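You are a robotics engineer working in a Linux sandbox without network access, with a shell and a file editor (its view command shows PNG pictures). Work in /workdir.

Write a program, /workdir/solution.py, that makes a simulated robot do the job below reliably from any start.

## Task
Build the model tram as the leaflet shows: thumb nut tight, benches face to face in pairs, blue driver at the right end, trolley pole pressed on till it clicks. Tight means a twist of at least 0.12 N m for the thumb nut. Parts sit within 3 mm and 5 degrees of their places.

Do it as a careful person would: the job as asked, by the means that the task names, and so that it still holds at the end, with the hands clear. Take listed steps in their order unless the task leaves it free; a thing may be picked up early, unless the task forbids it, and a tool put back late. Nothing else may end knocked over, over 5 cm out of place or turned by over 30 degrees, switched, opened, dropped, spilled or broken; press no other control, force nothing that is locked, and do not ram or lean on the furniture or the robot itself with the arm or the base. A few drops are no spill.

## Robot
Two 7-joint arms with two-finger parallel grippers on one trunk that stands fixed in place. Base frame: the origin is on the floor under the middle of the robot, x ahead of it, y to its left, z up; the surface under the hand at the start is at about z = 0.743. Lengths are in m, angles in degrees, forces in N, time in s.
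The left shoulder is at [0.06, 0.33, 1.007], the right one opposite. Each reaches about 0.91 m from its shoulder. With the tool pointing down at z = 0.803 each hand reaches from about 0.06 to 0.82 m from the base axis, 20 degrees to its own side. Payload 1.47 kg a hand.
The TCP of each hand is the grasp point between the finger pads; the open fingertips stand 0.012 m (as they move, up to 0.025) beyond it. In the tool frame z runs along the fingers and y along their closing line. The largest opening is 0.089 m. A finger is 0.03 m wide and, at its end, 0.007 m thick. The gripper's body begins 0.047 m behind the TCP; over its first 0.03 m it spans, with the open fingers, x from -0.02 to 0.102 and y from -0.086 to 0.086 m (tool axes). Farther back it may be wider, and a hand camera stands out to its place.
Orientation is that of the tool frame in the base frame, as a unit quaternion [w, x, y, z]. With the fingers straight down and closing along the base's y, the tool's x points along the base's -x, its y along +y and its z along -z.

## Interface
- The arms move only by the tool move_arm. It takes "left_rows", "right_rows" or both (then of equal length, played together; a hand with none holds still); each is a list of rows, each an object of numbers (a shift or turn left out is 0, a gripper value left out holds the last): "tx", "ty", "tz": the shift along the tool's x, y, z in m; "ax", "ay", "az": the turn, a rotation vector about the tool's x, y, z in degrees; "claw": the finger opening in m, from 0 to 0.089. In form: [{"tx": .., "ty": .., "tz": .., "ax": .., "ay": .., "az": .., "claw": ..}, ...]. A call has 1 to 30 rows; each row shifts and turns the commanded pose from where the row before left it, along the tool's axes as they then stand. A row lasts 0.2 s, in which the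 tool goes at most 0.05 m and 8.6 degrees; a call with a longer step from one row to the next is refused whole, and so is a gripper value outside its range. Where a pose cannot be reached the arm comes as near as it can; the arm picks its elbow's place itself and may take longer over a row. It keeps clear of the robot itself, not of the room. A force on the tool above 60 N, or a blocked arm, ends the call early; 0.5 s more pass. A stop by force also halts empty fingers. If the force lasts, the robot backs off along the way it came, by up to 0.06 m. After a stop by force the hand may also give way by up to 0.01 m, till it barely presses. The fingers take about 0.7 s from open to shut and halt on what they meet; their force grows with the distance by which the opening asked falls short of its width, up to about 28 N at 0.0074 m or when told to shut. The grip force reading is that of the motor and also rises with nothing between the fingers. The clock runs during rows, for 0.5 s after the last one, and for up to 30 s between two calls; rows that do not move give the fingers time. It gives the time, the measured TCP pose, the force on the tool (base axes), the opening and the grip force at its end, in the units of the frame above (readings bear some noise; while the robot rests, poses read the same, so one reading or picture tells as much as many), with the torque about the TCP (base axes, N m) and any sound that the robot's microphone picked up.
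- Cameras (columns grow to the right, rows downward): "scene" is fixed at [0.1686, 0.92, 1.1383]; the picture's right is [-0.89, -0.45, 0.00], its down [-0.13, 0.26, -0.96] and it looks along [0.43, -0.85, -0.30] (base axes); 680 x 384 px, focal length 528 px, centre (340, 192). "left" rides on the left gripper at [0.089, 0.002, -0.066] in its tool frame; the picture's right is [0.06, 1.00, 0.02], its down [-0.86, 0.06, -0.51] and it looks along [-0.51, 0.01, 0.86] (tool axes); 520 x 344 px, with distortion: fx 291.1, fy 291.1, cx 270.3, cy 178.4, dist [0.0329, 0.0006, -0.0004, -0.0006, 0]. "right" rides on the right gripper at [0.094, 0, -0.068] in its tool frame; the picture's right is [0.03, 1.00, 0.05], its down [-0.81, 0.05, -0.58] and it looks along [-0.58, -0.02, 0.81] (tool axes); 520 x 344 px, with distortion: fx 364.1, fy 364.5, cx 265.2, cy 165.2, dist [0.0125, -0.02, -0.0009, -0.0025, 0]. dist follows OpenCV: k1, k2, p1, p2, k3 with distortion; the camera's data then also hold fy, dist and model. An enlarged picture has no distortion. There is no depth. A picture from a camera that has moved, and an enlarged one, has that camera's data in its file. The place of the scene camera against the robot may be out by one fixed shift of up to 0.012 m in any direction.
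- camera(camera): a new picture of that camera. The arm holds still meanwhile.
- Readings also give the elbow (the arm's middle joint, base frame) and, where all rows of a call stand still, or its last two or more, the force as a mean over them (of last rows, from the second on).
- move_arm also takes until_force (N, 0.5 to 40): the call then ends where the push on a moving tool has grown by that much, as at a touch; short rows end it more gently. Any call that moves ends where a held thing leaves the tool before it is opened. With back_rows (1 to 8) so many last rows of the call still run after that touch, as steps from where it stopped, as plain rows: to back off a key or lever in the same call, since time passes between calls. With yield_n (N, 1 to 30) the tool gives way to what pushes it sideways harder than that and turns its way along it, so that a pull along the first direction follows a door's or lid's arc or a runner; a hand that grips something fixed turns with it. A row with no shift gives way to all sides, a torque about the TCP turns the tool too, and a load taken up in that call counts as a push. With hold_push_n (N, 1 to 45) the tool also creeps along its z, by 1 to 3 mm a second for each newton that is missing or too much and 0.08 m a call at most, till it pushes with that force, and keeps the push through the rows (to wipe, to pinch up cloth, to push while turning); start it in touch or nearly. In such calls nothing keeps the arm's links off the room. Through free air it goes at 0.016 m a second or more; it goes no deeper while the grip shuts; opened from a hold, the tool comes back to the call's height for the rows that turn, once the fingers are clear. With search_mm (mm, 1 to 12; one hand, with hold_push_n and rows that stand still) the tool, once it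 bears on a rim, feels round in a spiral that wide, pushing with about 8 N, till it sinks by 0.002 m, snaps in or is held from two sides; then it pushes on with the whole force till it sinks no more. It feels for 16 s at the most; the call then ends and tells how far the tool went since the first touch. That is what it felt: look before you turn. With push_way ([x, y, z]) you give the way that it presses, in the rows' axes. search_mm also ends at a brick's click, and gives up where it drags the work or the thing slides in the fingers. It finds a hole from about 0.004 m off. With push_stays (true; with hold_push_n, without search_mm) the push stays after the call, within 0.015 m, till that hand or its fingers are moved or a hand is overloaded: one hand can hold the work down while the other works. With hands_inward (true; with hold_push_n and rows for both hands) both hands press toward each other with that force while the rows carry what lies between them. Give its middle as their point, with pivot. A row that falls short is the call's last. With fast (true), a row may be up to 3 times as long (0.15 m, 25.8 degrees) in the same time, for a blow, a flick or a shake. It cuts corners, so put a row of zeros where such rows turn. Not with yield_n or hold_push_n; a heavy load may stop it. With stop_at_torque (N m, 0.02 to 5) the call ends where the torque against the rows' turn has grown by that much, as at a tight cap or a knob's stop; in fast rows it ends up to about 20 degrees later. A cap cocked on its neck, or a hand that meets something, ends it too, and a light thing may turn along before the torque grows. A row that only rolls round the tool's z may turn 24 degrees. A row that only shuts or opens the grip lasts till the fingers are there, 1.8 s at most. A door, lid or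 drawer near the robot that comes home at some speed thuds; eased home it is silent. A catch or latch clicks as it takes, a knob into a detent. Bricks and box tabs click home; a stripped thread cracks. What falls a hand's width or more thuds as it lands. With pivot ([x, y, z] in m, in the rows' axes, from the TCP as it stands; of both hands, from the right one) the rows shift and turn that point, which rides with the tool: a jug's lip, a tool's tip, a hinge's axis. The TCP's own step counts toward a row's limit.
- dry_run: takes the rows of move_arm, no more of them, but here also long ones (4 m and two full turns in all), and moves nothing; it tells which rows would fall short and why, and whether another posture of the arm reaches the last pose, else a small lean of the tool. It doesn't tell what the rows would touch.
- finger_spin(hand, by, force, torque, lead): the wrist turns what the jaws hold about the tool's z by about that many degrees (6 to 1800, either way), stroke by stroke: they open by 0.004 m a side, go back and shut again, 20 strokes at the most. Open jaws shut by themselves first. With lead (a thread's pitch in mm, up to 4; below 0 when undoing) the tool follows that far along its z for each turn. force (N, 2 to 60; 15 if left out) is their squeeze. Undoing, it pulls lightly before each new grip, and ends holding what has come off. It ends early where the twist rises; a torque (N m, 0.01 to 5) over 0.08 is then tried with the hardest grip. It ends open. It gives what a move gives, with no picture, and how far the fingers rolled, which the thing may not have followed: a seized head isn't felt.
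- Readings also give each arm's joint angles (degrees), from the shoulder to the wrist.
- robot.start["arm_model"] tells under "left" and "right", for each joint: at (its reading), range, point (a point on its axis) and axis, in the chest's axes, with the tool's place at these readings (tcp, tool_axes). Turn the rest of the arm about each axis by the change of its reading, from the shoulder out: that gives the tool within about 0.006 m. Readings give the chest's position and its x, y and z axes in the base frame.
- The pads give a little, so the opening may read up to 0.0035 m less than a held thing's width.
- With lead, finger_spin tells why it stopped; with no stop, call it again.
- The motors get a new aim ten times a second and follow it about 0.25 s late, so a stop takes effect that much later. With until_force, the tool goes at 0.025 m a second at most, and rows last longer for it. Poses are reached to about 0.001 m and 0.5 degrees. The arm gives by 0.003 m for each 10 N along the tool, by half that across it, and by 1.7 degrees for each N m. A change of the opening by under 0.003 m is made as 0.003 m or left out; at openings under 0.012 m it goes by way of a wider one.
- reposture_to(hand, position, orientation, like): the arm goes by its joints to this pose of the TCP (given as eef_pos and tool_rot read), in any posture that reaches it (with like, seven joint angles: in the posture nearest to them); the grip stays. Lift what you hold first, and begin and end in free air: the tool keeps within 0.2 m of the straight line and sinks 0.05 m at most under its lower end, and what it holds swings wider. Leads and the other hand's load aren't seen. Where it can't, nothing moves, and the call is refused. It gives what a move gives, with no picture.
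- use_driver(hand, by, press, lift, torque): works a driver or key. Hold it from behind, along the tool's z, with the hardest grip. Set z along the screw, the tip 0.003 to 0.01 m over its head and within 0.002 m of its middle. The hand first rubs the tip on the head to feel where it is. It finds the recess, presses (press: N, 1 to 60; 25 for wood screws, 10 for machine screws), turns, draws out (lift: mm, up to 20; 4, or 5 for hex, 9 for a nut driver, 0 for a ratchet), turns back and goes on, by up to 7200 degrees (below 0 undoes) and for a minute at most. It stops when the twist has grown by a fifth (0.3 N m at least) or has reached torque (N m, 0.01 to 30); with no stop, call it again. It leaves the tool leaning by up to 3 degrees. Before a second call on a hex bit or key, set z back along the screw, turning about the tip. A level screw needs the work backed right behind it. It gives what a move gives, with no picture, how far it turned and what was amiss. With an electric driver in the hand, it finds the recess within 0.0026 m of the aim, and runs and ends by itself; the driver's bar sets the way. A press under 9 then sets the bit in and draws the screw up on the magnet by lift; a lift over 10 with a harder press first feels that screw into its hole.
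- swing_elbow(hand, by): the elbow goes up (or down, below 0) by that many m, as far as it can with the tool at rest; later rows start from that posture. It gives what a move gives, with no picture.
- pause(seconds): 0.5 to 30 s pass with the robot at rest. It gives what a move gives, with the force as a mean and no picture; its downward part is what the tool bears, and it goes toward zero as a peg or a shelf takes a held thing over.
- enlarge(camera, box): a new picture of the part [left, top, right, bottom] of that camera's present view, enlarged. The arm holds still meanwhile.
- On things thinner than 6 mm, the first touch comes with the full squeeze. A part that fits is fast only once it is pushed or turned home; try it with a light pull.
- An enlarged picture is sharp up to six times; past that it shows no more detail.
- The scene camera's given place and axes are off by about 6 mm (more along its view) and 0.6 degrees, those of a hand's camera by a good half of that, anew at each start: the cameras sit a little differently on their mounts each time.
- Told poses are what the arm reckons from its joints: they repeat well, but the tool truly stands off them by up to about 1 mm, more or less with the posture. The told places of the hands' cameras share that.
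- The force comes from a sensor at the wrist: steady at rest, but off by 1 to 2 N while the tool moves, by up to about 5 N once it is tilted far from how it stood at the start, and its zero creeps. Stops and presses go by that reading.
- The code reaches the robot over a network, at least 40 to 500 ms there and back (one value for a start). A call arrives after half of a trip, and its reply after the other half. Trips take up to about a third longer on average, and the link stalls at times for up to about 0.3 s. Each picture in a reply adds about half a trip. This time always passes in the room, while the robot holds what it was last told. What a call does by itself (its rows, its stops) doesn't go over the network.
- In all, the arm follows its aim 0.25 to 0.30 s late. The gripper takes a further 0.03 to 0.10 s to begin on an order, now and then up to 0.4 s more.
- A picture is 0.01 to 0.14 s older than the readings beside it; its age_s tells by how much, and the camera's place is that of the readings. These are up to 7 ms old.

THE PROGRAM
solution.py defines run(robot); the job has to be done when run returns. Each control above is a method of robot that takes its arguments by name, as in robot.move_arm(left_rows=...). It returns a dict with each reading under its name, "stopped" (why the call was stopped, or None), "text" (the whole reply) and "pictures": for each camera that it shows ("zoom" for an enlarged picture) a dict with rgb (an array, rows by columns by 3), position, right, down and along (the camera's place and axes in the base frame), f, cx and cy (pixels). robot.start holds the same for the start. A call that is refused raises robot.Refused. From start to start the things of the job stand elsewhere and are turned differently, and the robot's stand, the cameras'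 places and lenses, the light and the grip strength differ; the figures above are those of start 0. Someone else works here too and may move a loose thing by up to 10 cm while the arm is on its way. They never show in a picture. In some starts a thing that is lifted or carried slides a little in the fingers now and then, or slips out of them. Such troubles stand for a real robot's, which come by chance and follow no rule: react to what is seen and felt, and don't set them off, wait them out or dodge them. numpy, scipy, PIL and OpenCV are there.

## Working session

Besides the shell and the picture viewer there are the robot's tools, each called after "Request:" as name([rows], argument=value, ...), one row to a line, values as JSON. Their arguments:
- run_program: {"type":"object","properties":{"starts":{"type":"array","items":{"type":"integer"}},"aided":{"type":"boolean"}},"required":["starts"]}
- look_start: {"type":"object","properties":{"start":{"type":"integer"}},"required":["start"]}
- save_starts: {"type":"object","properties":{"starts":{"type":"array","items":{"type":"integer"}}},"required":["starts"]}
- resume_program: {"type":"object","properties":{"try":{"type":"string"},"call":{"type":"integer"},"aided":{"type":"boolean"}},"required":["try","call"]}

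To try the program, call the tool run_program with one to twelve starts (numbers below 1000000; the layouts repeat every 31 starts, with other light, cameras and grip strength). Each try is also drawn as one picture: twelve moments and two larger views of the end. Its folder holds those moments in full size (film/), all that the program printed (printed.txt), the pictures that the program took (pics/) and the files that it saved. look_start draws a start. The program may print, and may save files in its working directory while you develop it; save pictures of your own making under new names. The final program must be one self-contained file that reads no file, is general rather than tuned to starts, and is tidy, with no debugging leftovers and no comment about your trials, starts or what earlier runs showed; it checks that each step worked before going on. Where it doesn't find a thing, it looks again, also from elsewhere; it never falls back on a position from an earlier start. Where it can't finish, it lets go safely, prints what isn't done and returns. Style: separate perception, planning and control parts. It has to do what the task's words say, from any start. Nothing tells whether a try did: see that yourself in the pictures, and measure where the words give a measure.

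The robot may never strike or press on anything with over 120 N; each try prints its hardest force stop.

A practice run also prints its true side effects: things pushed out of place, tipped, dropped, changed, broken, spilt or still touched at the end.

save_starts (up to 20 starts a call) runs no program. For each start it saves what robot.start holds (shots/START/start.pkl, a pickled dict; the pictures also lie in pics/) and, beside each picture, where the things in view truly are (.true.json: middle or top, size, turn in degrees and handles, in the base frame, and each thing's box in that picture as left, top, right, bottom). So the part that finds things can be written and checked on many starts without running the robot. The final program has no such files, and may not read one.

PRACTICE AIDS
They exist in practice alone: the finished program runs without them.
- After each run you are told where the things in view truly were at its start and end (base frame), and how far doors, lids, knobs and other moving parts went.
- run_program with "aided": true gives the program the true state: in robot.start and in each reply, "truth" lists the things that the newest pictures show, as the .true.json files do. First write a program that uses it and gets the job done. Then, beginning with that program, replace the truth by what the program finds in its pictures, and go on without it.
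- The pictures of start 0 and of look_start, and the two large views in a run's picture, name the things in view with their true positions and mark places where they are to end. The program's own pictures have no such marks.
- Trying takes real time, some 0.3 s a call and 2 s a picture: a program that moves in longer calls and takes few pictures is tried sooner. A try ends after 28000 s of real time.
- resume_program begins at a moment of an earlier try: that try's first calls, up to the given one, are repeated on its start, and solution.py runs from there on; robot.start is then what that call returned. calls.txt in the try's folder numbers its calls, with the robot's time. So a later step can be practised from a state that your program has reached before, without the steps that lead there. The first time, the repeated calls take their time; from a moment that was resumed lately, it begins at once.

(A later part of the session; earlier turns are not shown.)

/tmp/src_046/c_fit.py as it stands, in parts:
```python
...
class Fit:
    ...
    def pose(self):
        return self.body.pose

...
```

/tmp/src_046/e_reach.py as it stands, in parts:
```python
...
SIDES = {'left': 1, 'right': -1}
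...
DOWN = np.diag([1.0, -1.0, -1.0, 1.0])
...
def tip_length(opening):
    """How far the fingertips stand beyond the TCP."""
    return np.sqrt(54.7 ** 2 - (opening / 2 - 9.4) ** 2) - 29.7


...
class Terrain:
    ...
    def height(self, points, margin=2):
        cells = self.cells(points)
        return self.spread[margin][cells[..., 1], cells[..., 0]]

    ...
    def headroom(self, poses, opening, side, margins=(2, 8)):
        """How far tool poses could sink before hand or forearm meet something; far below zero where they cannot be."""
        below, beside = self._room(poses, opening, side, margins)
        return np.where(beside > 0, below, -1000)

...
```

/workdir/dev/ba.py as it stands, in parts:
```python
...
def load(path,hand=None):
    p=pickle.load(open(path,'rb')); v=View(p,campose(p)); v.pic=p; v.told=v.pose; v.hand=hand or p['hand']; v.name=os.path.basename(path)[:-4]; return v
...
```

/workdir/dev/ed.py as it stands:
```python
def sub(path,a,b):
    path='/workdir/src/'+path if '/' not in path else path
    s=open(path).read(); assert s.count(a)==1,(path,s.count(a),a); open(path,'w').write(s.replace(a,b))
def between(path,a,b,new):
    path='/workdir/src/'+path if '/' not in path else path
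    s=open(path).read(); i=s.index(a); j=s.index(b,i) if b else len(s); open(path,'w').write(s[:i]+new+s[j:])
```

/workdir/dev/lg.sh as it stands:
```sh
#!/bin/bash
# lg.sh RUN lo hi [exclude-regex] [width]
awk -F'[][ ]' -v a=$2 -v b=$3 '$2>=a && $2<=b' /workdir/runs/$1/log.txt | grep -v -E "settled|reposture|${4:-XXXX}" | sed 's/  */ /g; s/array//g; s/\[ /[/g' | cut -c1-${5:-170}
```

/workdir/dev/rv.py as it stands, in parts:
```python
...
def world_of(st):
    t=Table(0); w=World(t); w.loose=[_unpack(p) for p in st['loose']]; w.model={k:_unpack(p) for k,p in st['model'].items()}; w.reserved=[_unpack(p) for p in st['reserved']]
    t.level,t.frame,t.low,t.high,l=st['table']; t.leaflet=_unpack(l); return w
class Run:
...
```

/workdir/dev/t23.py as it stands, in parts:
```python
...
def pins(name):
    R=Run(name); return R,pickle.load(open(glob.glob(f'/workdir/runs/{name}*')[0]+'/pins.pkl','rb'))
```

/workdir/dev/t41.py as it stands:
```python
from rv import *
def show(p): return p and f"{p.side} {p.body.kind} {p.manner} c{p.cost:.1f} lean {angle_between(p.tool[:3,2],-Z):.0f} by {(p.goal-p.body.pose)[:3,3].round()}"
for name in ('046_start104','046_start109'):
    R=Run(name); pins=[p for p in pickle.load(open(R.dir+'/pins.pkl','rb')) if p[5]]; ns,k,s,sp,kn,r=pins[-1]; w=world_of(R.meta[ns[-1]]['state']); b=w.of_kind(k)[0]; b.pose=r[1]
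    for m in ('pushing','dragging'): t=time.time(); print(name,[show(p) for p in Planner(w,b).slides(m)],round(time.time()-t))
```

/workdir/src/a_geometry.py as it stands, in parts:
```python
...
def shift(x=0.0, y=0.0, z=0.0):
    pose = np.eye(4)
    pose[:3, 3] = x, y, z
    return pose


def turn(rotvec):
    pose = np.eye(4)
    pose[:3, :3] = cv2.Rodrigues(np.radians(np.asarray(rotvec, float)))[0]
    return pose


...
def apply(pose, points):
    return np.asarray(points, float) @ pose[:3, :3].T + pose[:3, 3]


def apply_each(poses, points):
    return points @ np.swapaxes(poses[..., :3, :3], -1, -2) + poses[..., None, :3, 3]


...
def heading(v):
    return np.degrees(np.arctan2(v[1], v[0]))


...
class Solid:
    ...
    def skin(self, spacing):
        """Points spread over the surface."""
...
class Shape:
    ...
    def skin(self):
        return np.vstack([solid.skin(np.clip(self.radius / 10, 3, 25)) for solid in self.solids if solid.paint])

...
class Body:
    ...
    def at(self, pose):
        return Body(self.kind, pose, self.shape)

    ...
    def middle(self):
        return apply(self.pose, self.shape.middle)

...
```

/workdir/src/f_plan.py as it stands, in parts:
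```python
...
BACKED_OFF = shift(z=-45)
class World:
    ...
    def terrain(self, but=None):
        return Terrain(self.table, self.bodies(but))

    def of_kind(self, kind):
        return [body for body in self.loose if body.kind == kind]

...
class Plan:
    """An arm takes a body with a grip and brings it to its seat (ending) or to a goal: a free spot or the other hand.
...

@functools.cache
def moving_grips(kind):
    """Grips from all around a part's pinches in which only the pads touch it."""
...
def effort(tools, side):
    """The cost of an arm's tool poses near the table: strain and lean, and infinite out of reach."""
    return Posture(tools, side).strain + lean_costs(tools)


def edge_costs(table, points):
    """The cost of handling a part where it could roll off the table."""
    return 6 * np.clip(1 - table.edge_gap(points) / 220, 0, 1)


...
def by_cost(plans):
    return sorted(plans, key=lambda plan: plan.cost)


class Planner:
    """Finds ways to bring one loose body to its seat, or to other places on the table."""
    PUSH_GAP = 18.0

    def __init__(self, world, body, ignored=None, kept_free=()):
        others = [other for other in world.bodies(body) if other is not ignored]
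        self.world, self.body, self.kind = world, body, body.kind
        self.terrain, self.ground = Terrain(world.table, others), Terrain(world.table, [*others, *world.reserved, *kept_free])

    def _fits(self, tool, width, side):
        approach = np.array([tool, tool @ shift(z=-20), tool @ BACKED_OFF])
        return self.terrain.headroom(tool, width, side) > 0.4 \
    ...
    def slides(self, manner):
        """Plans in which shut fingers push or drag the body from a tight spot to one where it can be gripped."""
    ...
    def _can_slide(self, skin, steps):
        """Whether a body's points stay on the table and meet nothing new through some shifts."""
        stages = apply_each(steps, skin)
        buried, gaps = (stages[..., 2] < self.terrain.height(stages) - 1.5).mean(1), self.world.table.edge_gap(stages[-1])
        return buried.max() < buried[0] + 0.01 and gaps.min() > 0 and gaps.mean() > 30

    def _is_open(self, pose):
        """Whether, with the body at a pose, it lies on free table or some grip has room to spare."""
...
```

```bash
cd /workdir && sed -n 314,360p src/f_plan.py && cat src/i_hands.py
```

```text
                    ways.append(Plan(cost, side, body, inv(body.pose) @ tool, 0, goal.pose, manner=manner))
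            plans += by_cost(ways)[:1]
        return itertools.islice((plan for plan in by_cost(plans) if self._is_open(plan.goal)), 3)

    def _can_slide(self, skin, steps):
        """Whether a body's points stay on the table and meet nothing new through some shifts."""
        stages = apply_each(steps, skin)
        buried, gaps = (stages[..., 2] < self.terrain.height(stages) - 1.5).mean(1), self.world.table.edge_gap(stages[-1])
        return buried.max() < buried[0] + 0.01 and gaps.min() > 0 and gaps.mean() > 30

    def _is_open(self, pose):
        """Whether, with the body at a pose, it lies on free table or some grip has room to spare."""
        grips = moving_grips(self.kind)
        if self.terrain.height(apply(pose, self.body.shape.skin), 40).max() < self.world.table.level + 1:
            return True
        grips = grips.best(lean_costs(pose @ grips.poses) + barred_by_table(grips, pose, self.world.table.level - 0.2), 300)
        return any((self.terrain.headroom(pose @ grips.poses[grips.widths == width], width + SPREAD, side, (8, 22)) > 0.4).any()
                   for width in np.unique(grips.widths) for side in SIDES)

    def spots(self, up):
        """Resting poses on free parts of the table, with a cost for distance and lack of room."""
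        body, table = self.body, self.world.table
        step, angle, half_width = (30, 15, 32) if body.shape.radius > 55 else (40, 30, body.shape.radius)
        grid = np.array(list(itertools.product(range(320, 850, step), range(-680, 700, step), [table.level])))
        room = self.ground.free_radius(grid) - half_width
        grid, room = grid[room > 14], room[room > 14]
        turned = np.array([resting(self.kind, up, yaw, np.zeros(3)) for yaw in range(0, 360, angle)])
        poses = (np.array([shift(*spot) for spot in grid]).reshape(-1, 1, 4, 4) @ turned).reshape(-1, 4, 4)
        costs = np.repeat(norm(grid - body.middle) / 200 + 40 / room + edge_costs(table, grid), len(turned))
        points = apply_each(poses, body.shape.skin[::3])
        free = (self.ground.above(points * (1, 1, 0) + Z * table.level, 22) > -1) & (table.edge_gap(points).min(-1) > 30) \
            & (norm(points - apply(body.pose, body.shape.skin[::3])).max(-1) > 8)
        return poses[free], costs[free]

    def moves(self, goals, goal_costs):
        """Plans that set the body down at one of some poses, which all have the same direction up."""
        plans = []
        for side in SIDES:
            near = cheapest(np.where(norm(goals[:, :3, 3] - shoulder(side)) < 830, goal_costs, np.inf), 900)
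            near = np.r_[near[:100], near[100::5]]
            if not len(near):
                continue
            grips = moving_grips(self.kind)
            standing = lean_costs(goals[0] @ grips.poses) + barred_by_table(grips, goals[0], self.world.table.level)
            grips, taken = grips.best(self._picks[side] + standing, 240), set()
            tools = goals[near, None] @ grips.poses
            total = goal_costs[near, None] + grips.costs + Posture(tools, side).strain


# ======================================================================================
# Control: taking, handing over, setting down and building in
# ======================================================================================

class Hands:
    """Carries out plans, checking each step by touch and by sight."""
    STROKE, PITCH = 240.0, 1.0
    ASTRIDE, SQUARE, OFF_BOTTOM = 9.0, 0.7, 0.5
    PECKS = [0.45 * np.sqrt(k) * apply(turn(Z * 137.5 * k), X)[:2] for k in range(20)]
    PECKS_ASLANT = [(x, 0) for x in (0, 0, 1.1, -1.1, 2.2, -2.2)]

    def __init__(self, rig, eyes, world):
        self.rig, self.eyes, self.world = rig, eyes, world

    def take(self, plan):
        arm = self._approach(plan, plan.width + SPREAD)
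        self._grasp(arm, plan)
        self.world.loose.remove(plan.body)
        arm.follow([shift(z=14) @ arm.aim], 5)
        return arm

    def slide(self, plan):
        arm, way = self._approach(plan, 0), shift(*(plan.goal - plan.body.pose)[:2, 3])
        self._come_down(arm, plan)
        self.world.loose.remove(plan.body)
        if plan.manner == 'pushing':
            arm.feel(way @ arm.pose, 4, 6)
        else:
            arm.bear_down(5, [{}] * 4 + rows_through(arm.aim, [way @ arm.aim], 3))
        self._back_off(arm)

    def _approach(self, plan, opening):
        """Brings a hand before the body of a plan and takes a last look at that; returns the arm."""
        arm, expected = self.rig.use(plan.side), plan.tool
        arm.set_opening(opening)
        self.rig.reach(arm, expected @ BACKED_OFF)
        self.eyes.locate(arm, plan.body)
        if norm(gap(plan.tool, expected)) > 7:
            raise Changed(f'the {plan.body.kind} lies a little differently')
        return arm

    def _come_down(self, arm, plan):
        tool = plan.tool
        arm.settle(tool @ BACKED_OFF, 1)
        touched = arm.feel(tool @ shift(z=-5), 5) or arm.feel(tool, 1.5)
        if touched and norm(gap(arm.pose, tool)[:3]) > 3:
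            self._back_off(arm)
            raise Setback(f'the fingers met something on their way to the {plan.body.kind}')
        if touched:
            arm.follow([shift(z=1.5) @ arm.aim])

    def _grasp(self, arm, plan):
        body, tool = plan.body, plan.tool
        self._come_down(arm, plan)
        arm.set_opening(0)
        arm.width = max(arm.opening, 4) if plan.manner == 'rough' else plan.width
        if not arm.holds():
            self._let_go(arm)
            raise Setback(f'the fingers did not close on the {body.kind}')
        nominal = inv(plan.grip)
        arm.load = body.at(nudge(nominal, gap(inv(arm.pose) @ tool, np.eye(4)) * (1, 0, 1, 0, 1, 0), np.zeros(3)))
        arm.load.examined = True

    def _back_off(self, arm):
        arm.follow([within_reach(arm.aim @ BACKED_OFF, arm.side)], 12)

    def _let_go(self, arm):
        arm.load = None
        arm.set_opening(arm.width + 10)
        self._back_off(arm)

    def hand_over(self, giver, plan):
        """Lets the other hand take the held part, and returns that arm."""
        onward, taker = plan.onward, self.rig.arms[plan.onward.side]
        self.eyes.check_load(giver, [giver.picture(giver.carried.surroundings(10))])
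        self.rig.reach(giver, plan.goal @ inv(giver.load.pose))
        taker.set_opening(onward.width + SPREAD)
        self.rig.reach(taker, giver.carried.pose @ onward.grip @ BACKED_OFF, [giver.hand, giver.carried])
        views = [arm.picture(giver.carried.surroundings(10)) for arm in (giver, taker)]
        views[1].fingers += views[0].fingers
        self.eyes.check_load(giver, views)
        self._grasp(taker, replace(onward, body=giver.carried))
        self._let_go(giver)
        giver.follow([shift(0, 70 * SIDES[giver.side], 30) @ giver.aim])
        self.rig.park(giver)
        self.eyes.check_load(taker, [taker.picture(taker.carried.surroundings(5))], HANDED_OVER)
        return taker

    def set_down(self, arm, plan):
        """Stands the held part on the table; if it was turned over, it will be looked at again."""
        goal = plan.goal
        self.rig.reach(arm, shift(z=22) @ goal @ inv(arm.load.pose))
        self.eyes.check_load(arm, [arm.picture(arm.carried.surroundings(10))])
        arm.settle(shift(z=10) @ goal @ inv(arm.load.pose), 1)
        body = self._lower(arm, goal)
        body.examined = True
        if goal[2, :3] @ plan.body.pose[2, :3] < 0.999:
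            self.eyes.doubt(body)

    def put_away(self, arm, on_the_spot=False):
        """Frees a hand of a part that may have turned in it, feeling its way down from well above the table."""
        arm.load.examined = False
        if not on_the_spot:
            goals = Planner(self.world, arm.carried).set_downs(arm)
            self.rig.reach_any(arm, (shift(z=40) @ goal @ inv(arm.load.pose) for goal in goals))
        return self._lower(arm, shift(z=self.world.table.level - arm.carried.hull[:, 2].min()) @ arm.carried.pose)

    def _lower(self, arm, goal):
        arm.feel(shift(z=-5) @ goal @ inv(arm.load.pose), 1.5, 3)
        body = arm.load.at(shift(*(arm.carried.pose - goal)[:2, 3]) @ goal)
        self.world.note(body)
        self._let_go(arm)
        return body

    def build_in(self, arm, seat, plan):
        """Brings the held part over its seat, lowers it in and lets go."""
        self.rig.listen()
        likeness = inv(plan.ending)
        arm.load.pose = arm.load.pose @ likeness
        self.rig.reach_any(arm, easiest_first(lookouts(self.world, seat) @ inv(arm.load.pose), arm.side))
        self.eyes.line_up(arm, seat, True)
        if not is_grip_usable(seat.kind, gap(arm.load.pose, inv(plan.grip) @ likeness)):
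            raise Setback(f'the {seat.name} slid too far in the fingers')
        entry = best_entry(arm, self.world.place_of(seat))
        hover = self._tool_over(arm, seat, seat.depth + 4, slanted(entry, (-1.5, -1.5)))
        arm.settle(shift(z=arm.pose[2, 3] - hover[2, 3]) @ hover, 1)
        if arm.feel(hover, 4):
            raise Setback(f'the {seat.name} met something above its place')
        self._insert(arm, seat, entry)
        if seat.kind == 'nut':
            return self._tighten(arm, seat)
        self.world.fill(seat)
        self.world.unchecked.append(seat)
        self._let_go(arm)
        if seat.kind == 'pole' and not self.rig.clicked:
            self.eyes.check_heading(arm, seat)
        self.eyes.check_seated(arm, seat)
        self.world.unchecked.remove(seat)

    def _tool_over(self, arm, seat, height, slant=np.eye(4)):
        return shift(z=height) @ self.world.place_of(seat) @ slant @ inv(arm.load.pose)

    def _height(self, arm, seat):
        return arm.carried.pose[2, 3] - self.world.place_of(seat)[2, 3]

    def _insert(self, arm, seat, entry):
        """Lowers the part till it bears, at slightly different spots till it sinks as far as it goes without force."""
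        for attempt, (x, y) in enumerate(self.PECKS_ASLANT if entry else self.PECKS):
            if entry or attempt % 5 == 0:
                self.eyes.line_up(arm, seat, False)
            if entry:
                self._slip_in(arm, seat, entry, 2.5 if attempt else 1.5, shift(x, y))
            else:
                arm.settle(self._tool_over(arm, seat, seat.depth + 3, shift(x, y)), 2)
            arm.feel(self._tool_over(arm, seat, 3 if seat.kind == 'pole' else -5, shift(x, y)), 1.5)
            if self._height(arm, seat) < LOOSE_HEIGHTS.get(seat.kind, 0) + 2.7:
                return
            arm.follow([shift(z=4) @ arm.aim])
        raise Setback(f'the {seat.name} does not go in')

    def _slip_in(self, arm, seat, entry, leeway, aside):
        """Dips a corner of the foot into its pocket, then slides it to each wall in turn and rights it there."""
        offsets, shares = [-leeway, -leeway], [1, 1]
        slants = [aside @ slanted(entry, offsets)]
        dipped = self._tool_over(arm, seat, 0, slants[0])
        arm.settle(shift(z=seat.depth + 2.5) @ dipped, 1)
        arm.feel(shift(z=self.OFF_BOTTOM) @ dipped, 1.2, 3)
        height = max(self.OFF_BOTTOM, arm.pose[2, 3] - dipped[2, 3] - 1)
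        for k in range(len(entry)):
            for offsets[k], shares[k] in ((leeway / 2, 1), (leeway, 0), (0, 0)):
                slants.append(aside @ slanted(entry, offsets, shares))
        arm.follow([nudge(self._tool_over(arm, seat, height, slant), arm.offset) for slant in slants], 1)

    def _tighten(self, arm, seat):
        """Screws the nut tight while the other hand keeps the plinth from turning along."""
        helper = self._hold_down(arm)
        if self._screw_down(arm, seat):
            self.world.fill(seat)
            with contextlib.suppress(Setback):
                self._square_floor(arm, helper)
        with contextlib.suppress(Setback):
            self._let_go(arm)
            helper.follow([shift(z=10) @ helper.aim], 5)
            self._back_off(helper)
            self.rig.park(arm)
            self.eyes.find_model()
        if seat.name not in self.world.model:
            raise GiveUp('the thumb nut does not get tight')

    def _hold_down(self, turning):
        helper = self.rig.arms[OTHER[turning.side]]
        helper.set_opening(0)
        tools = holding_down(self.world, helper.side)
        self.rig.reach_any(helper, (shift(z=10) @ tool @ BACKED_OFF for tool in tools), [turning.hand])
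        helper.settle(helper.aim @ inv(BACKED_OFF), 1)
        if not helper.feel(shift(z=-16) @ helper.pose, 1.5):
            raise Setback('the plinth was not felt')
        helper.bear_down(14, [{}] * 12, push_stays=True)
        return helper

    def _screw_down(self, arm, seat):
        """Turns the nut down its post stroke by stroke, and tells whether it got tight."""
        height = self._height(arm, seat)
        for _ in range(20):
            with contextlib.suppress(Setback):
                arm.set_opening(arm.width + 10)
                arm.twist(30 * round((arm.roll - self.STROKE / 2) / 30), 23)
                arm.settle(shift(*self.world.place_of(seat)[:3, 3] + Z * height - arm.carried.pose[:3, 3]) @ arm.pose, 1)
                roll, unloaded = arm.roll, arm.torque[2]
                arm.set_opening(0)
                arm.twist(self.STROKE, 6 if height < 1.5 else 20, stop_at_torque=0.12)
                height = max(0.0, height - self.PITCH * (roll - arm.roll) / 360)
                if height < 2 and (arm.stopped or arm.torque[2] - unloaded > 0.08) and self._draw_tight(arm, unloaded):
                    return True
        return False

    def _draw_tight(self, arm, unloaded):
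        """Turns on in small steps till the nut bears a twist well over the one asked for, as read at rest."""
        for twist in np.linspace(0.2, 0.15, 20):
            if arm.roll < -140:
                break
            arm.twist(4, 2)
            if arm.torque[2] - unloaded > twist:
                return True
        return False

    def _square_floor(self, arm, helper):
        """Turns the floor back in line with the plinth if screwing has skewed it, and draws the nut tight again."""
        floor, (grips, _), on_nut = self.world.model['floor'], seating_grips('floor'), arm.pose
        grip = min(grips.poses, key=lambda grip: abs(Posture(floor.pose @ grip, arm.side).roll))
        plan, arm.load = Plan(0, arm.side, floor, grip, grips.widths[0]), None
        arm.set_opening(plan.width + SPREAD)
        arm.twist(arm.roll - Posture(plan.tool, arm.side).roll, 23)
        skew = self.eyes.floor_skew(arm, helper)
        if abs(skew) < self.SQUARE:
            return
        self._come_down(arm, plan)
        for give in (0.3, 0.6, 0.9):
            if abs(skew) > self.SQUARE:
                arm.settle(plan.tool, 1)
                arm.set_opening(0)
                arm.twist(skew + np.sign(skew) * give, 1)
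                arm.set_opening(plan.width + SPREAD)
                skew = self.eyes.floor_skew(arm, helper)
        flats = 30 * round(heading((inv(on_nut) @ arm.pose)[:, 0]) / 30)
        arm.settle(shift(*(floor.pose - on_nut)[:2, 3]) @ on_nut @ turn(Z * flats), 1)
        unloaded = arm.torque[2]
        arm.set_opening(0)
        self._draw_tight(arm, unloaded)

    def press_on(self, seat):
        """Presses the pole with the fingertips astride its rod, and tells whether it has clicked."""
        if self.rig.clicked:
            return True
        top = self.world.place_of(seat) @ shift(z=POLE_BASE_HEIGHT + tip_length(self.ASTRIDE))
        tools = np.array([top @ turn(Z * flip) @ DOWN for flip in (0, 180)])
        arms = list(self.rig.arms.values())
        costs = np.array([[Posture(tool, arm.side).strain + norm(gap(tool, arm.pose)) / 100 for tool in tools] for arm in arms])
        which, flip = np.unravel_index(costs.argmin(), costs.shape)
        arm, tool = self.rig.use(arms[which].side), tools[flip]
        self.rig.reach(arm, tool @ BACKED_OFF)
        arm.settle(shift(z=20) @ tool, 2)
        arm.set_opening(self.ASTRIDE)
        if not arm.feel(shift(z=-8) @ tool, 1.5):
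            raise Setback('the trolley pole was not felt')
        arm.press_till_click((12, 20, 28, 36, 45, 45))
        self._back_off(arm)
        return self.rig.clicked
```

Request:
resume_program(try="046_start104", call=387, aided=true)

```text
start 104: the program ran to its end; ended at 759 s after 73 calls; force stops 0; side effects: none; picture: runs/050_start104/film.png
truly, at the start (base frame, m): cobbled plinth middle [0.661, -0.146, 0.768], turned 98.0 degrees; wheelset middle [0.365, -0.242, 0.747], turned -113.0 degrees; wheelset middle [0.521, -0.374, 0.747], turned 23.0 degrees; tram truck middle [0.53, -0.07, 0.749], turned 114.0 degrees; tram floor middle [0.435, -0.044, 0.74], turned -94.0 degrees; tram bench middle [0.595, 0.1, 0.75], turned 85.0 degrees; tram bench middle [0.835, -0.314, 0.75], turned -3.0 degrees; tram bench middle [0.514, 0.399, 0.75], turned 129.0 degrees; tram bench middle [0.433, -0.268, 0.75], turned -36.0 degrees; driver figure middle [0.499, -0.528, 0.756], turned -61.0 degrees; passenger figure middle [0.421, -0.196, 0.756], turned 29.0 degrees; tram side middle [0.525, 0.206, 0.768], turned -94.0 degrees; tram side middle [0.569, 0.203, 0.768], turned 86.0 degrees; tram cab middle [0.532, -0.435, 0.764], turned 134.0 degrees; tram cab middle [0.484, -0.287, 0.764], turned -47.0 degrees; tram roof middle [0.679, 0.12, 0.751], turned -102.0 degrees
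truly, at the end (base frame, m): cobbled plinth middle [0.661, -0.146, 0.768], turned 98.0 degrees; tram truck middle [0.662, -0.145, 0.773], turned 97.0 degrees; tram floor middle [0.662, -0.145, 0.784], turned -82.0 degrees; tram bench middle [0.595, 0.1, 0.75], turned 85.0 degrees; tram bench middle [0.835, -0.314, 0.75], turned -3.0 degrees; tram bench middle [0.514, 0.399, 0.75], turned 129.0 degrees; tram bench middle [0.433, -0.268, 0.75], turned -36.0 degrees; driver figure middle [0.499, -0.528, 0.756], turned -61.0 degrees; passenger figure middle [0.421, -0.196, 0.756], turned 29.0 degrees; tram side middle [0.525, 0.206, 0.768], turned -94.0 degrees; tram side middle [0.569, 0.203, 0.768], turned 86.0 degrees; tram cab middle [0.532, -0.435, 0.764], turned 134.0 degrees; tram cab middle [0.484, -0.287, 0.764], turned -47.0 degrees; tram roof middle [0.679, 0.12, 0.751], turned -102.0 degrees; destination box middle [0.361, -0.017, 0.744], turned 90.0 degrees; destination box middle [0.58, -0.389, 0.744], turned 74.0 degrees
```

```bash
cd /workdir && python3 dev/sl.py 050; sed -n 300,316p src/f_plan.py; cat src/g_control.py
```

```text
050_start104  {I 1} pin |411 R:floor-mv0 p5 p5 pin |438 R:floor
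  [460] END real 150 cpu 22 elbow -0.343 MB 338

    def slides(self, manner):
        """Plans in which shut fingers push or drag the body from a tight spot to one where it can be gripped."""
        body, skin, plans = self.body, apply(self.body.pose, self.body.shape.skin), []
        for yaw, distance in itertools.product(heading(body.pose[:, 0]) + np.arange(0, 360, 15), (25, 50, 75, 100, 140)):
            frame = shift(*body.middle[:2], skin[:, 2].min() + 2.5) @ turn(Z * yaw)
            steps = np.array([shift(*frame[:3, 1] * share * distance) for share in np.linspace(0, 1, 8)])
            local, goal, ways = apply(inv(frame), skin), body.at(steps[-1] @ body.pose), []
            lane = local[np.abs(local[:, 0]) < 18]
            y, z = (lane[:, 1].min() - self.PUSH_GAP, 0) if manner == 'pushing' else (6, lane[np.abs(lane[:, 1] - 6) < 10, 2].max(initial=0) + 2)
            for side, lean, flip in itertools.product(SIDES, range(-50, 51, 25), (0, 180)) if self._can_slide(skin, steps) else ():
                tool = frame @ shift(0, y, z + abs(lean) / 4) @ turn(Y * lean) @ turn(Z * flip) @ DOWN @ shift(z=-tip_length(0))
                tools = np.array([tool @ BACKED_OFF, *steps @ tool])
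                cost = effort(tools, side).max() + distance / 100 + edge_costs(self.world.table, goal.middle)
                if np.isfinite(cost) and self.terrain.headroom(tools, 0, side).min() > 0.4:
                    ways.append(Plan(cost, side, body, inv(body.pose) @ tool, 0, goal.pose, manner=manner))
            plans += by_cost(ways)[:1]
        return itertools.islice((plan for plan in by_cost(plans) if self._is_open(plan.goal)), 3)


# ======================================================================================
# Control: one arm with its gripper and camera
# ======================================================================================

class Setback(Exception):
    """A step did not work out; it may be tried again."""


class Changed(Setback):
    """A plan no longer fits what is seen."""


class Lost(Setback):
    """A part is no longer at the point where it was."""

    def __init__(self, reason, kind, point):
        super().__init__(reason)
        self.kind, self.point = kind, point


class Stuck(Setback):
    """No part of a kind is known that can be got at."""

    def __init__(self, reason, kind):
        super().__init__(reason)
        self.kind = kind


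class GiveUp(Exception):
    """The job cannot be finished."""


def camera_pose(picture):
    left, _, right = np.linalg.svd(np.array([picture['right'], picture['down'], picture['along']]).T)
    pose = shift(*1000 * np.asarray(picture['position']))
    pose[:3, :3] = left @ right
    return pose


def rows_through(start, poses, stride=49.0, twist=8.5):
    """The rows of move_arm that lead from a pose through others, in steps of limited size."""
    rows = []
    for pose in poses:
        way = inv(start) @ pose
        rotation = rotvec_of(way)
        count = max(1, int(np.ceil(norm(way[:3, 3]) / stride - 1e-6)), int(np.ceil(norm(rotation) / twist)))
        for done in range(count):
            step = np.r_[apply(turn(-rotation * done / count), way[:3, 3]) / 1000, rotation] / count
            rows.append(dict(zip(('tx', 'ty', 'tz', 'ax', 'ay', 'az'), step.tolist())))
        start = pose
    return rows


class Arm:
    """Moves one hand, keeping track of the pose it was told (aim) and the one it reads (pose)."""

    def __init__(self, robot, side):
        self.robot, self.side, self.clicked = robot, side, False
        self._read(robot.start)
        self.home, self.aim, self.offset = self.pose, self.pose, np.zeros(6)
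        self.lens = robot.start['pictures'].get(side) or robot.camera(camera=side)['pictures'][side]
        self.told_mount = inv(self.pose) @ camera_pose(self.lens)
        self.correction, self.green = np.eye(4), None
        self.load, self.width = None, 0.0

    def _read(self, reply):
        side = self.side
        self.pose = shift(*1000 * np.asarray(reply[f'{side}_eef_pos']))
        self.pose[:3, :3] = Rotation.from_quat(np.roll(reply[f'{side}_tool_rot'], -1)).as_matrix()
        self.force = np.asarray(reply[f'{side}_ft_force'], float)
        self.torque = np.asarray(reply[f'{side}_ft_torque'], float)
        self.opening = 1000 * reply[f'{side}_opening']
        self.joints = np.asarray(reply[f'{side}_joint angles'], float)
        self.roll = SIDES[side] * self.joints[6]
        self.elbow = 1000 * np.asarray(reply[f'{side}_elbow'])
        self.stopped = reply['stopped']
        self.clicked |= bool(re.search('heard:.*(snap|click)', reply['text']))

    @property
    def mount(self):
        return self.told_mount @ self.correction

    @property
    def hand(self):
        return Body('hand', self.pose, hand_at(round(self.opening)).shape)

    @property
    def carried(self):
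        return self.load.at(self.pose @ self.load.pose)

    def play(self, rows, **options):
        """Runs rows, and tells whether all of them ran."""
        for first in range(0, len(rows), 30):
            self._read(self.robot.move_arm(**{f'{self.side}_rows': rows[first:first + 30]}, **options))
            if self.stopped:
                self.aim, self.offset = self.pose, np.zeros(6)
                return False
        return True

    def follow(self, poses, stride=49.0):
        """Goes through poses in free air."""
        rows = rows_through(self.aim, poses, stride) + [{}]
        self.aim = poses[-1]
        finished = self.play(rows)
        self.check_grip()
        if not finished:
            raise Setback(f'the {self.side} arm was stopped: {self.stopped}')
        miss = gap(self.pose, self.aim)
        if norm(miss[:3]) > 8 or norm(miss[3:]) > 3:
            self.aim = self.pose
            raise Setback(f'the {self.side} arm fell short')

    def can_follow(self, poses):
        some = [poses[k] for k in np.unique(np.linspace(0, len(poses) - 1, 28).round().astype(int))]
        reply = self.robot.dry_run(**{f'{self.side}_rows': rows_through(self.aim, some, 2000, 180)})
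        return 'every row is in reach' in reply['text']

    def settle(self, goal, tries=3):
        """Goes to a near goal, and learns from a few tries how far the arm stands off its aim there."""
        offsets = [gap(self.aim, self.pose)]
        for _ in range(tries):
            aim = nudge(goal, np.mean(offsets, 0))
            self.follow([shift(z=3) @ aim, aim, aim], 10)
            offsets.append(gap(self.aim, self.pose))
        self.offset = np.mean(offsets, 0)

    def feel(self, goal, stride, force=4.0):
        """Goes straight toward a near goal, and tells whether it touched something on the way."""
        aim = nudge(goal, self.offset)
        rows, self.aim = rows_through(self.aim, [aim], stride), aim
        finished = self.play(rows, until_force=force)
        self.check_grip()
        return not finished

    def press_till_click(self, forces):
        """Pushes along the tool with one force after the other till a click is heard, and eases off."""
        for force in forces:
            if not self.clicked:
                self.play([{}] * 15, hold_push_n=force)
        self.play([{}] * 15, hold_push_n=1)
        self.aim, self.offset = self.pose, np.zeros(6)

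    def bear_down(self, force, rows, **options):
        """Runs rows while pushing straight down."""
        self.play(rows, hold_push_n=force, push_way=(-self.pose[2, :3]).tolist(), **options)
        self.aim, self.offset = self.pose, np.zeros(6)

    def travel(self, poses, table):
        """Follows a route leg by leg; on long ways the elbow drifts to a side, and is put back up in between."""
        while poses:
            if self._is_askew(table):
                self.follow(poses[:1])
                self._straighten()
            count = int(np.clip((table.wall_gap(self.elbow) - 90) / 9, 4, 15))
            self.follow(poses[:count], 25 if self.load else 49)
            poses = poses[count:]

    def _is_askew(self, table):
        way, elbow = unit(Posture(self.pose, self.side).wrist - shoulder(self.side)), self.elbow - shoulder(self.side)
        hinge = unit(np.cross(Z, way))
        outward = SIDES[self.side] * heading((elbow @ np.cross(way, hinge), elbow @ hinge))
        return abs(self.joints[2]) > 40 or not -25 < outward < (6 if table.wall_gap(self.elbow) < 135 else 25)

    def _straighten(self):
        goal = within_reach(shift(z=70) @ self.aim, self.side)
        posture, like = Posture(goal, self.side), self.joints * (0, 1, 0, 1, 0, 1, 0)
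        if abs(self.roll + wrap(posture.roll - self.roll)) > 168:
            return
        like[[0, 4, 6]] = SIDES[self.side] * np.array([-heading(posture.wrist - shoulder(self.side)), posture.twist, posture.roll])
        with contextlib.suppress(self.robot.Refused):
            self._read(self.robot.reposture_to(
                hand=self.side, position=(goal[:3, 3] / 1000).tolist(), like=like.tolist(),
                orientation=np.roll(Rotation.from_matrix(goal[:3, :3]).as_quat(), 1).tolist()))
            self.aim = self.pose if self.stopped else goal

    def twist(self, angle, rate, **options):
        """Rolls the tool about its own axis, and tells whether it got all the way."""
        self.aim, count = self.aim @ turn(Z * angle), int(abs(angle) / rate) + 1
        return self.play([{'az': angle / count}] * count, **options)

    def set_opening(self, opening):
        self.play([{'claw': float(np.clip(opening, 0, WIDEST)) / 1000}])

    def open_wide(self):
        if self.opening < WIDEST - 4:
            self.set_opening(WIDEST)

    def holds(self):
        """Whether the fingers stand at the width of what they should hold."""
        return max(0.5, self.width - 3.5) < self.opening < self.width + 2

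    def check_grip(self):
        if self.load and ('left the tool' in (self.stopped or '') or self.opening < min(3.0, 0.3 * self.width)):
            dropped, self.load = self.carried, None
            raise Lost(f'the {dropped.kind} slipped out of the fingers', dropped.kind, dropped.middle)

    def picture(self, points=None):
        """A view through the hand's camera: all that it sees, or enlarged around points."""
        lens = self.lens
        size = np.array(lens['rgb'].shape[1::-1])
        low, high = np.zeros(2), size
        if points is not None:
            local = apply(inv(self.pose @ self.mount), points)
            flat = np.clip(local[:, :2] / np.maximum(local[:, 2:], 1), -1.2, 1.2)
            pixels = flat * (1 + lens['dist'][0] * dot(flat, flat)) * lens['f'] + (lens['cx'], lens['cy'])
            low, high = np.clip(pixels.min(0) - 2, 0, size), np.clip(pixels.max(0) + 2, 0, size)
        half = size / 2 * np.clip(((high - low) / size).max(), 0.17, 1)
        middle = np.clip((low + high) / 2, half, size - half)
        box = np.rint(np.r_[middle - half, middle + half]).astype(int).tolist()
        picture = self.robot.enlarge(camera=self.side, box=box)['pictures']['zoom']
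        view = View(picture, camera_pose(picture) @ self.correction, fingers_at(self.pose, self.opening), self.green)
        self.green = view.green
        return view


class Rig:
    """Both arms over the table: while one works, the other waits at its own side."""

    def __init__(self, robot, world):
        self.world, self.arms = world, {side: Arm(robot, side) for side in SIDES}

    @property
    def clicked(self):
        return any(arm.clicked for arm in self.arms.values())

    def listen(self):
        """Forgets the clicks heard so far."""
        for arm in self.arms.values():
            arm.clicked = False

    def use(self, side):
        for arm in self.arms.values():
            if arm.side != side:
                self.park(arm)
        return self.arms[side]

    def nearest(self, point):
        return self.use('left' if point[1] > 0 else 'right')

    def park(self, arm):
        goal = waiting_pose(self.world.table, arm.side)
        if norm(gap(arm.aim, goal)) > 10:
            self.reach(arm, goal)

    def reach_any(self, arm, goals, obstacles=()):
        """Goes over the things on the table to an early one of some poses, skipping more of them after each failure."""
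        terrain = Terrain(self.world.table, [*self.world.bodies(), *obstacles])
        for number, goal in zip(range(129), goals):
            poses = number in (0, 1, 2, 4, 8, 16, 32, 64, 128) and terrain.route(arm, goal)
            if poses and arm.can_follow(poses):
                return arm.travel(poses, self.world.table)
        raise Setback(f'the {arm.side} arm has no way to its goal')

    def reach(self, arm, goal, obstacles=()):
        self.reach_any(arm, [goal], obstacles)
```

```bash
cd /workdir/dev && cat > t42.py <<'E'
from rv import *
name='046_start109'
R=Run(name); pins=[p for p in pickle.load(open(R.dir+'/pins.pkl','rb')) if p[5]]; ns,k,s,sp,kn,r=pins[-1]; w=world_of(R.meta[ns[-1]]['state']); b=w.of_kind(k)[0]; b.pose=r[1]
print(ns, b.pose.round(2), w.model['plinth'].pose.round(2), w.table.level)
for o in w.loose: print(o.kind,o.middle.round())
P=Planner(w,b); skin=apply(b.pose,b.shape.skin)
for yaw in heading(b.pose[:,0])+np.arange(0,360,15):
    out=[]
    for distance in (25,50,75,100,140):
        frame = shift(*b.middle[:2], skin[:, 2].min() + 2.5) @ turn(Z * yaw)
        steps = np.array([shift(*frame[:3, 1] * share * distance) for share in np.linspace(0, 1, 8)])
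        stages = apply_each(steps, skin)
        buried=(stages[..., 2] < P.terrain.height(stages) - 1.5).mean(1)
        out.append((int(P._can_slide(skin,steps)),int(P._is_open(steps[-1]@b.pose)),round(buried[0],2),round(buried.max(),2)))
    print(frame[:2,1].round(2),out)
E
python3 t42.py | sed 's/np.float64//g'
```

```text
[998, 1002, 1006] [[ -0.31   0.3    0.9  649.11]
 [  0.95   0.1    0.3   43.85]
 [ -0.     0.95  -0.32 764.52]
 [  0.     0.     0.     1.  ]] [[ -0.32  -0.95   0.   602.49]
 [  0.95  -0.32   0.    33.25]
 [ -0.     0.     1.   743.76]
 [  0.     0.     0.     1.  ]] 743.9211981494377
box [513. 215. 752.]
cab [ 714. -127.  772.]
peg [ 681. -226.  751.]
rack [562. 400. 748.]
roof [768. 500. 759.]
tray [402. 462. 747.]
cab [396. -75. 772.]
box [ 790. -320.  752.]
pole [ 797. -219.  752.]
stray [ 695. -211.  771.]
stray [487. 159. 774.]
side [674.  52. 756.]
[-0.95 -0.31] [(0, 0, (0.0), (0.7)), (0, 0, (0.0), (1.0)), (0, 0, (0.0), (1.0)), (0, 0, (0.0), (1.0)), (0, 0, (0.0), (1.0))]
[-0.84 -0.55] [(0, 0, (0.0), (0.69)), (0, 0, (0.0), (1.0)), (0, 0, (0.0), (1.0)), (0, 0, (0.0), (1.0)), (0, 0, (0.0), (1.0))]
[-0.66 -0.75] [(0, 0, (0.0), (0.62)), (0, 0, (0.0), (1.0)), (0, 0, (0.0), (1.0)), (0, 0, (0.0), (1.0)), (0, 0, (0.0), (1.0))]
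[-0.45 -0.89] [(0, 0, (0.0), (0.47)), (0, 0, (0.0), (0.93)), (0, 0, (0.0), (0.98)), (0, 0, (0.0), (1.0)), (0, 0, (0.0), (1.0))]
[-0.2  -0.98] [(0, 0, (0.0), (0.11)), (0, 0, (0.0), (0.7)), (0, 0, (0.0), (0.81)), (0, 0, (0.0), (0.82)), (0, 0, (0.0), (0.83))]
[ 0.06 -1.  ] [(1, 0, (0.0), (0.0)), (0, 0, (0.0), (0.17)), (0, 0, (0.0), (0.44)), (0, 0, (0.0), (0.48)), (0, 0, (0.0), (0.48))]
[ 0.31 -0.95] [(1, 0, (0.0), (0.0)), (1, 0, (0.0), (0.0)), (1, 0, (0.0), (0.0)), (0, 0, (0.0), (0.06)), (0, 0, (0.0), (0.12))]
[ 0.55 -0.84] [(1, 0, (0.0), (0.0)), (1, 0, (0.0), (0.0)), (1, 0, (0.0), (0.0)), (1, 0, (0.0), (0.0)), (1, 0, (0.0), (0.0))]
[ 0.75 -0.66] [(1, 0, (0.0), (0.0)), (1, 0, (0.0), (0.0)), (1, 0, (0.0), (0.0)), (1, 0, (0.0), (0.0)), (1, 0, (0.0), (0.0))]
[ 0.89 -0.45] [(1, 0, (0.0), (0.0)), (1, 0, (0.0), (0.0)), (1, 0, (0.0), (0.0)), (1, 0, (0.0), (0.0)), (1, 0, (0.0), (0.0))]
[ 0.98 -0.2 ] [(1, 0, (0.0), (0.0)), (1, 0, (0.0), (0.0)), (1, 1, (0.0), (0.0)), (1, 0, (0.0), (0.0)), (0, 0, (0.0), (0.04))]
[1.   0.06] [(1, 0, (0.0), (0.0)), (1, 0, (0.0), (0.0)), (1, 0, (0.0), (0.0)), (1, 0, (0.0), (0.0)), (0, 0, (0.0), (0.18))]
[0.95 0.31] [(1, 0, (0.0), (0.0)), (1, 0, (0.0), (0.0)), (1, 0, (0.0), (0.0)), (1, 0, (0.0), (0.0)), (0, 0, (0.0), (0.19))]
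[0.84 0.55] [(1, 0, (0.0), (0.0)), (1, 0, (0.0), (0.0)), (1, 0, (0.0), (0.0)), (1, 0, (0.0), (0.0)), (0, 0, (0.0), (0.18))]
[0.66 0.75] [(1, 0, (0.0), (0.0)), (1, 0, (0.0), (0.0)), (1, 1, (0.0), (0.0)), (1, 0, (0.0), (0.0)), (0, 0, (0.0), (0.03))]
[0.45 0.89] [(1, 0, (0.0), (0.0)), (1, 0, (0.0), (0.0)), (1, 0, (0.0), (0.0)), (1, 1, (0.0), (0.0)), (1, 0, (0.0), (0.0))]
[0.2  0.98] [(1, 0, (0.0), (0.0)), (1, 0, (0.0), (0.0)), (1, 0, (0.0), (0.0)), (1, 0, (0.0), (0.0)), (1, 1, (0.0), (0.0))]
[-0.06  1.  ] [(1, 0, (0.0), (0.0)), (1, 0, (0.0), (0.0)), (1, 0, (0.0), (0.0)), (1, 0, (0.0), (0.0)), (1, 0, (0.0), (0.0))]
[-0.31  0.95] [(1, 0, (0.0), (0.0)), (1, 0, (0.0), (0.0)), (1, 0, (0.0), (0.0)), (1, 0, (0.0), (0.0)), (1, 0, (0.0), (0.0))]
[-0.55  0.84] [(1, 0, (0.0), (0.0)), (0, 0, (0.0), (0.14)), (0, 0, (0.0), (0.52)), (0, 0, (0.0), (0.52)), (0, 0, (0.0), (0.5))]
[-0.75  0.66] [(0, 0, (0.0), (0.1)), (0, 0, (0.0), (0.7)), (0, 0, (0.0), (0.87)), (0, 0, (0.0), (0.86)), (0, 0, (0.0), (0.88))]
[-0.89  0.45] [(0, 0, (0.0), (0.49)), (0, 0, (0.0), (0.92)), (0, 0, (0.0), (1.0)), (0, 0, (0.0), (0.99)), (0, 0, (0.0), (1.0))]
[-0.98  0.2 ] [(0, 0, (0.0), (0.62)), (0, 0, (0.0), (1.0)), (0, 0, (0.0), (1.0)), (0, 0, (0.0), (1.0)), (0, 0, (0.0), (1.0))]
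[-1.   -0.06] [(0, 0, (0.0), (0.69)), (0, 0, (0.0), (1.0)), (0, 0, (0.0), (1.0)), (0, 0, (0.0), (1.0)), (0, 0, (0.0), (1.0))]
```

```bash
cd /workdir/dev && cat > /tmp/e.py <<'E'
from ed import *
between('f_plan.py','    def slides(self, manner):','    def _can_slide','''    def slides(self, manner):
        """Plans in which shut fingers push or drag the body from a tight spot to one where it can be gripped."""
        body, skin, plans = self.body, apply(self.body.pose, self.body.shape.skin), []
        for yaw, distance in itertools.product(heading(body.pose[:, 0]) + np.arange(0, 360, 15), (25, 50, 75, 100, 140)):
            frame = shift(*body.middle[:2], skin[:, 2].min() + 2.5) @ turn(Z * yaw)
            steps = np.array([shift(*frame[:3, 1] * share * distance) for share in np.linspace(0, 1, 8)])
            if not self._can_slide(skin, steps):
                continue
            goal, ways = body.at(steps[-1] @ body.pose), []
            for side, tool in itertools.product(SIDES, frame @ sliding_tools(apply(inv(frame), skin), manner)):
                tools = np.array([tool @ BACKED_OFF, *steps @ tool])
                cost = effort(tools, side).max() + distance / 100 + edge_costs(self.world.table, goal.middle)
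                if np.isfinite(cost) and self.terrain.headroom(tools, 0, side).min() > 0.4:
                    ways.append(Plan(cost, side, body, inv(body.pose) @ tool, 0, goal.pose, manner=manner))
            plans += by_cost(ways)[:1]
        return itertools.islice((plan for plan in by_cost(plans) if self._is_open(plan.goal)), 3)

''')
sub('f_plan.py','''    PUSH_GAP = 18.0
''','')
sub('f_plan.py','''@functools.cache
def seating_grips(kind):''','''def sliding_tools(skin, manner):
    """Poses of a shut hand that is to move a part's points along y: behind them for pushing, on them for dragging."""
    lane = skin[np.abs(skin[:, 0]) < 18]
    if manner == 'pushing':
        tip, rolls = shift(y=lane[:, 1].min() - 18), (0, 180)
    else:
        tip, rolls = shift(0, 6, lane[np.abs(lane[:, 1] - 6) < 16, 2].max(initial=0) + 2), range(0, 360, 45)
    return np.array([tip @ shift(z=abs(lean) / 4) @ turn(Z * roll) @ turn(Y * lean) @ DOWN @ shift(z=-tip_length(0))
                     for roll in rolls for lean in range(-50, 51, 25)])


@functools.cache
def seating_grips(kind):''')
E
python3 - < /tmp/e.py; grep -n "class Planner" -A6 ../src/f_plan.py; python3 t41.py
```

```text
258:class Planner:
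259-    """Finds ways to bring one loose body to its seat, or to other places on the table."""
260-
261-    def __init__(self, world, body, ignored=None, kept_free=()):
262-        others = [other for other in world.bodies(body) if other is not ignored]
263-        self.world, self.body, self.kind = world, body, body.kind
264-        self.terrain, self.ground = Terrain(world.table, others), Terrain(world.table, [*others, *world.reserved, *kept_free])
046_start104 [] 2
046_start104 ['right floor dragging c2.7 lean 0 by [-86. 111.   0.]', 'right floor dragging c3.3 lean 0 by [-112.   85.    0.]'] 7
046_start109 [] 2
046_start109 ['left side dragging c1.2 lean 0 by [50. 56.  0.]', 'left side dragging c1.4 lean 0 by [ 28. 137.   0.]', 'left side dragging c4.7 lean 25 by [45. 89.  0.]'] 8
```

```bash
cd /workdir && python3 dev/sl.py 046_start109 | tail -3 | cut -c1-1500; dev/lg.sh runs/046_start109 985 1012 '' 200 | head -50
```

```text
 pin pin
  [1019] END real 2324 cpu 236 elbow -0.4229
awk: fatal: cannot open file `/workdir/runs/runs/046_start109/log.txt' for reading: No such file or directory
```

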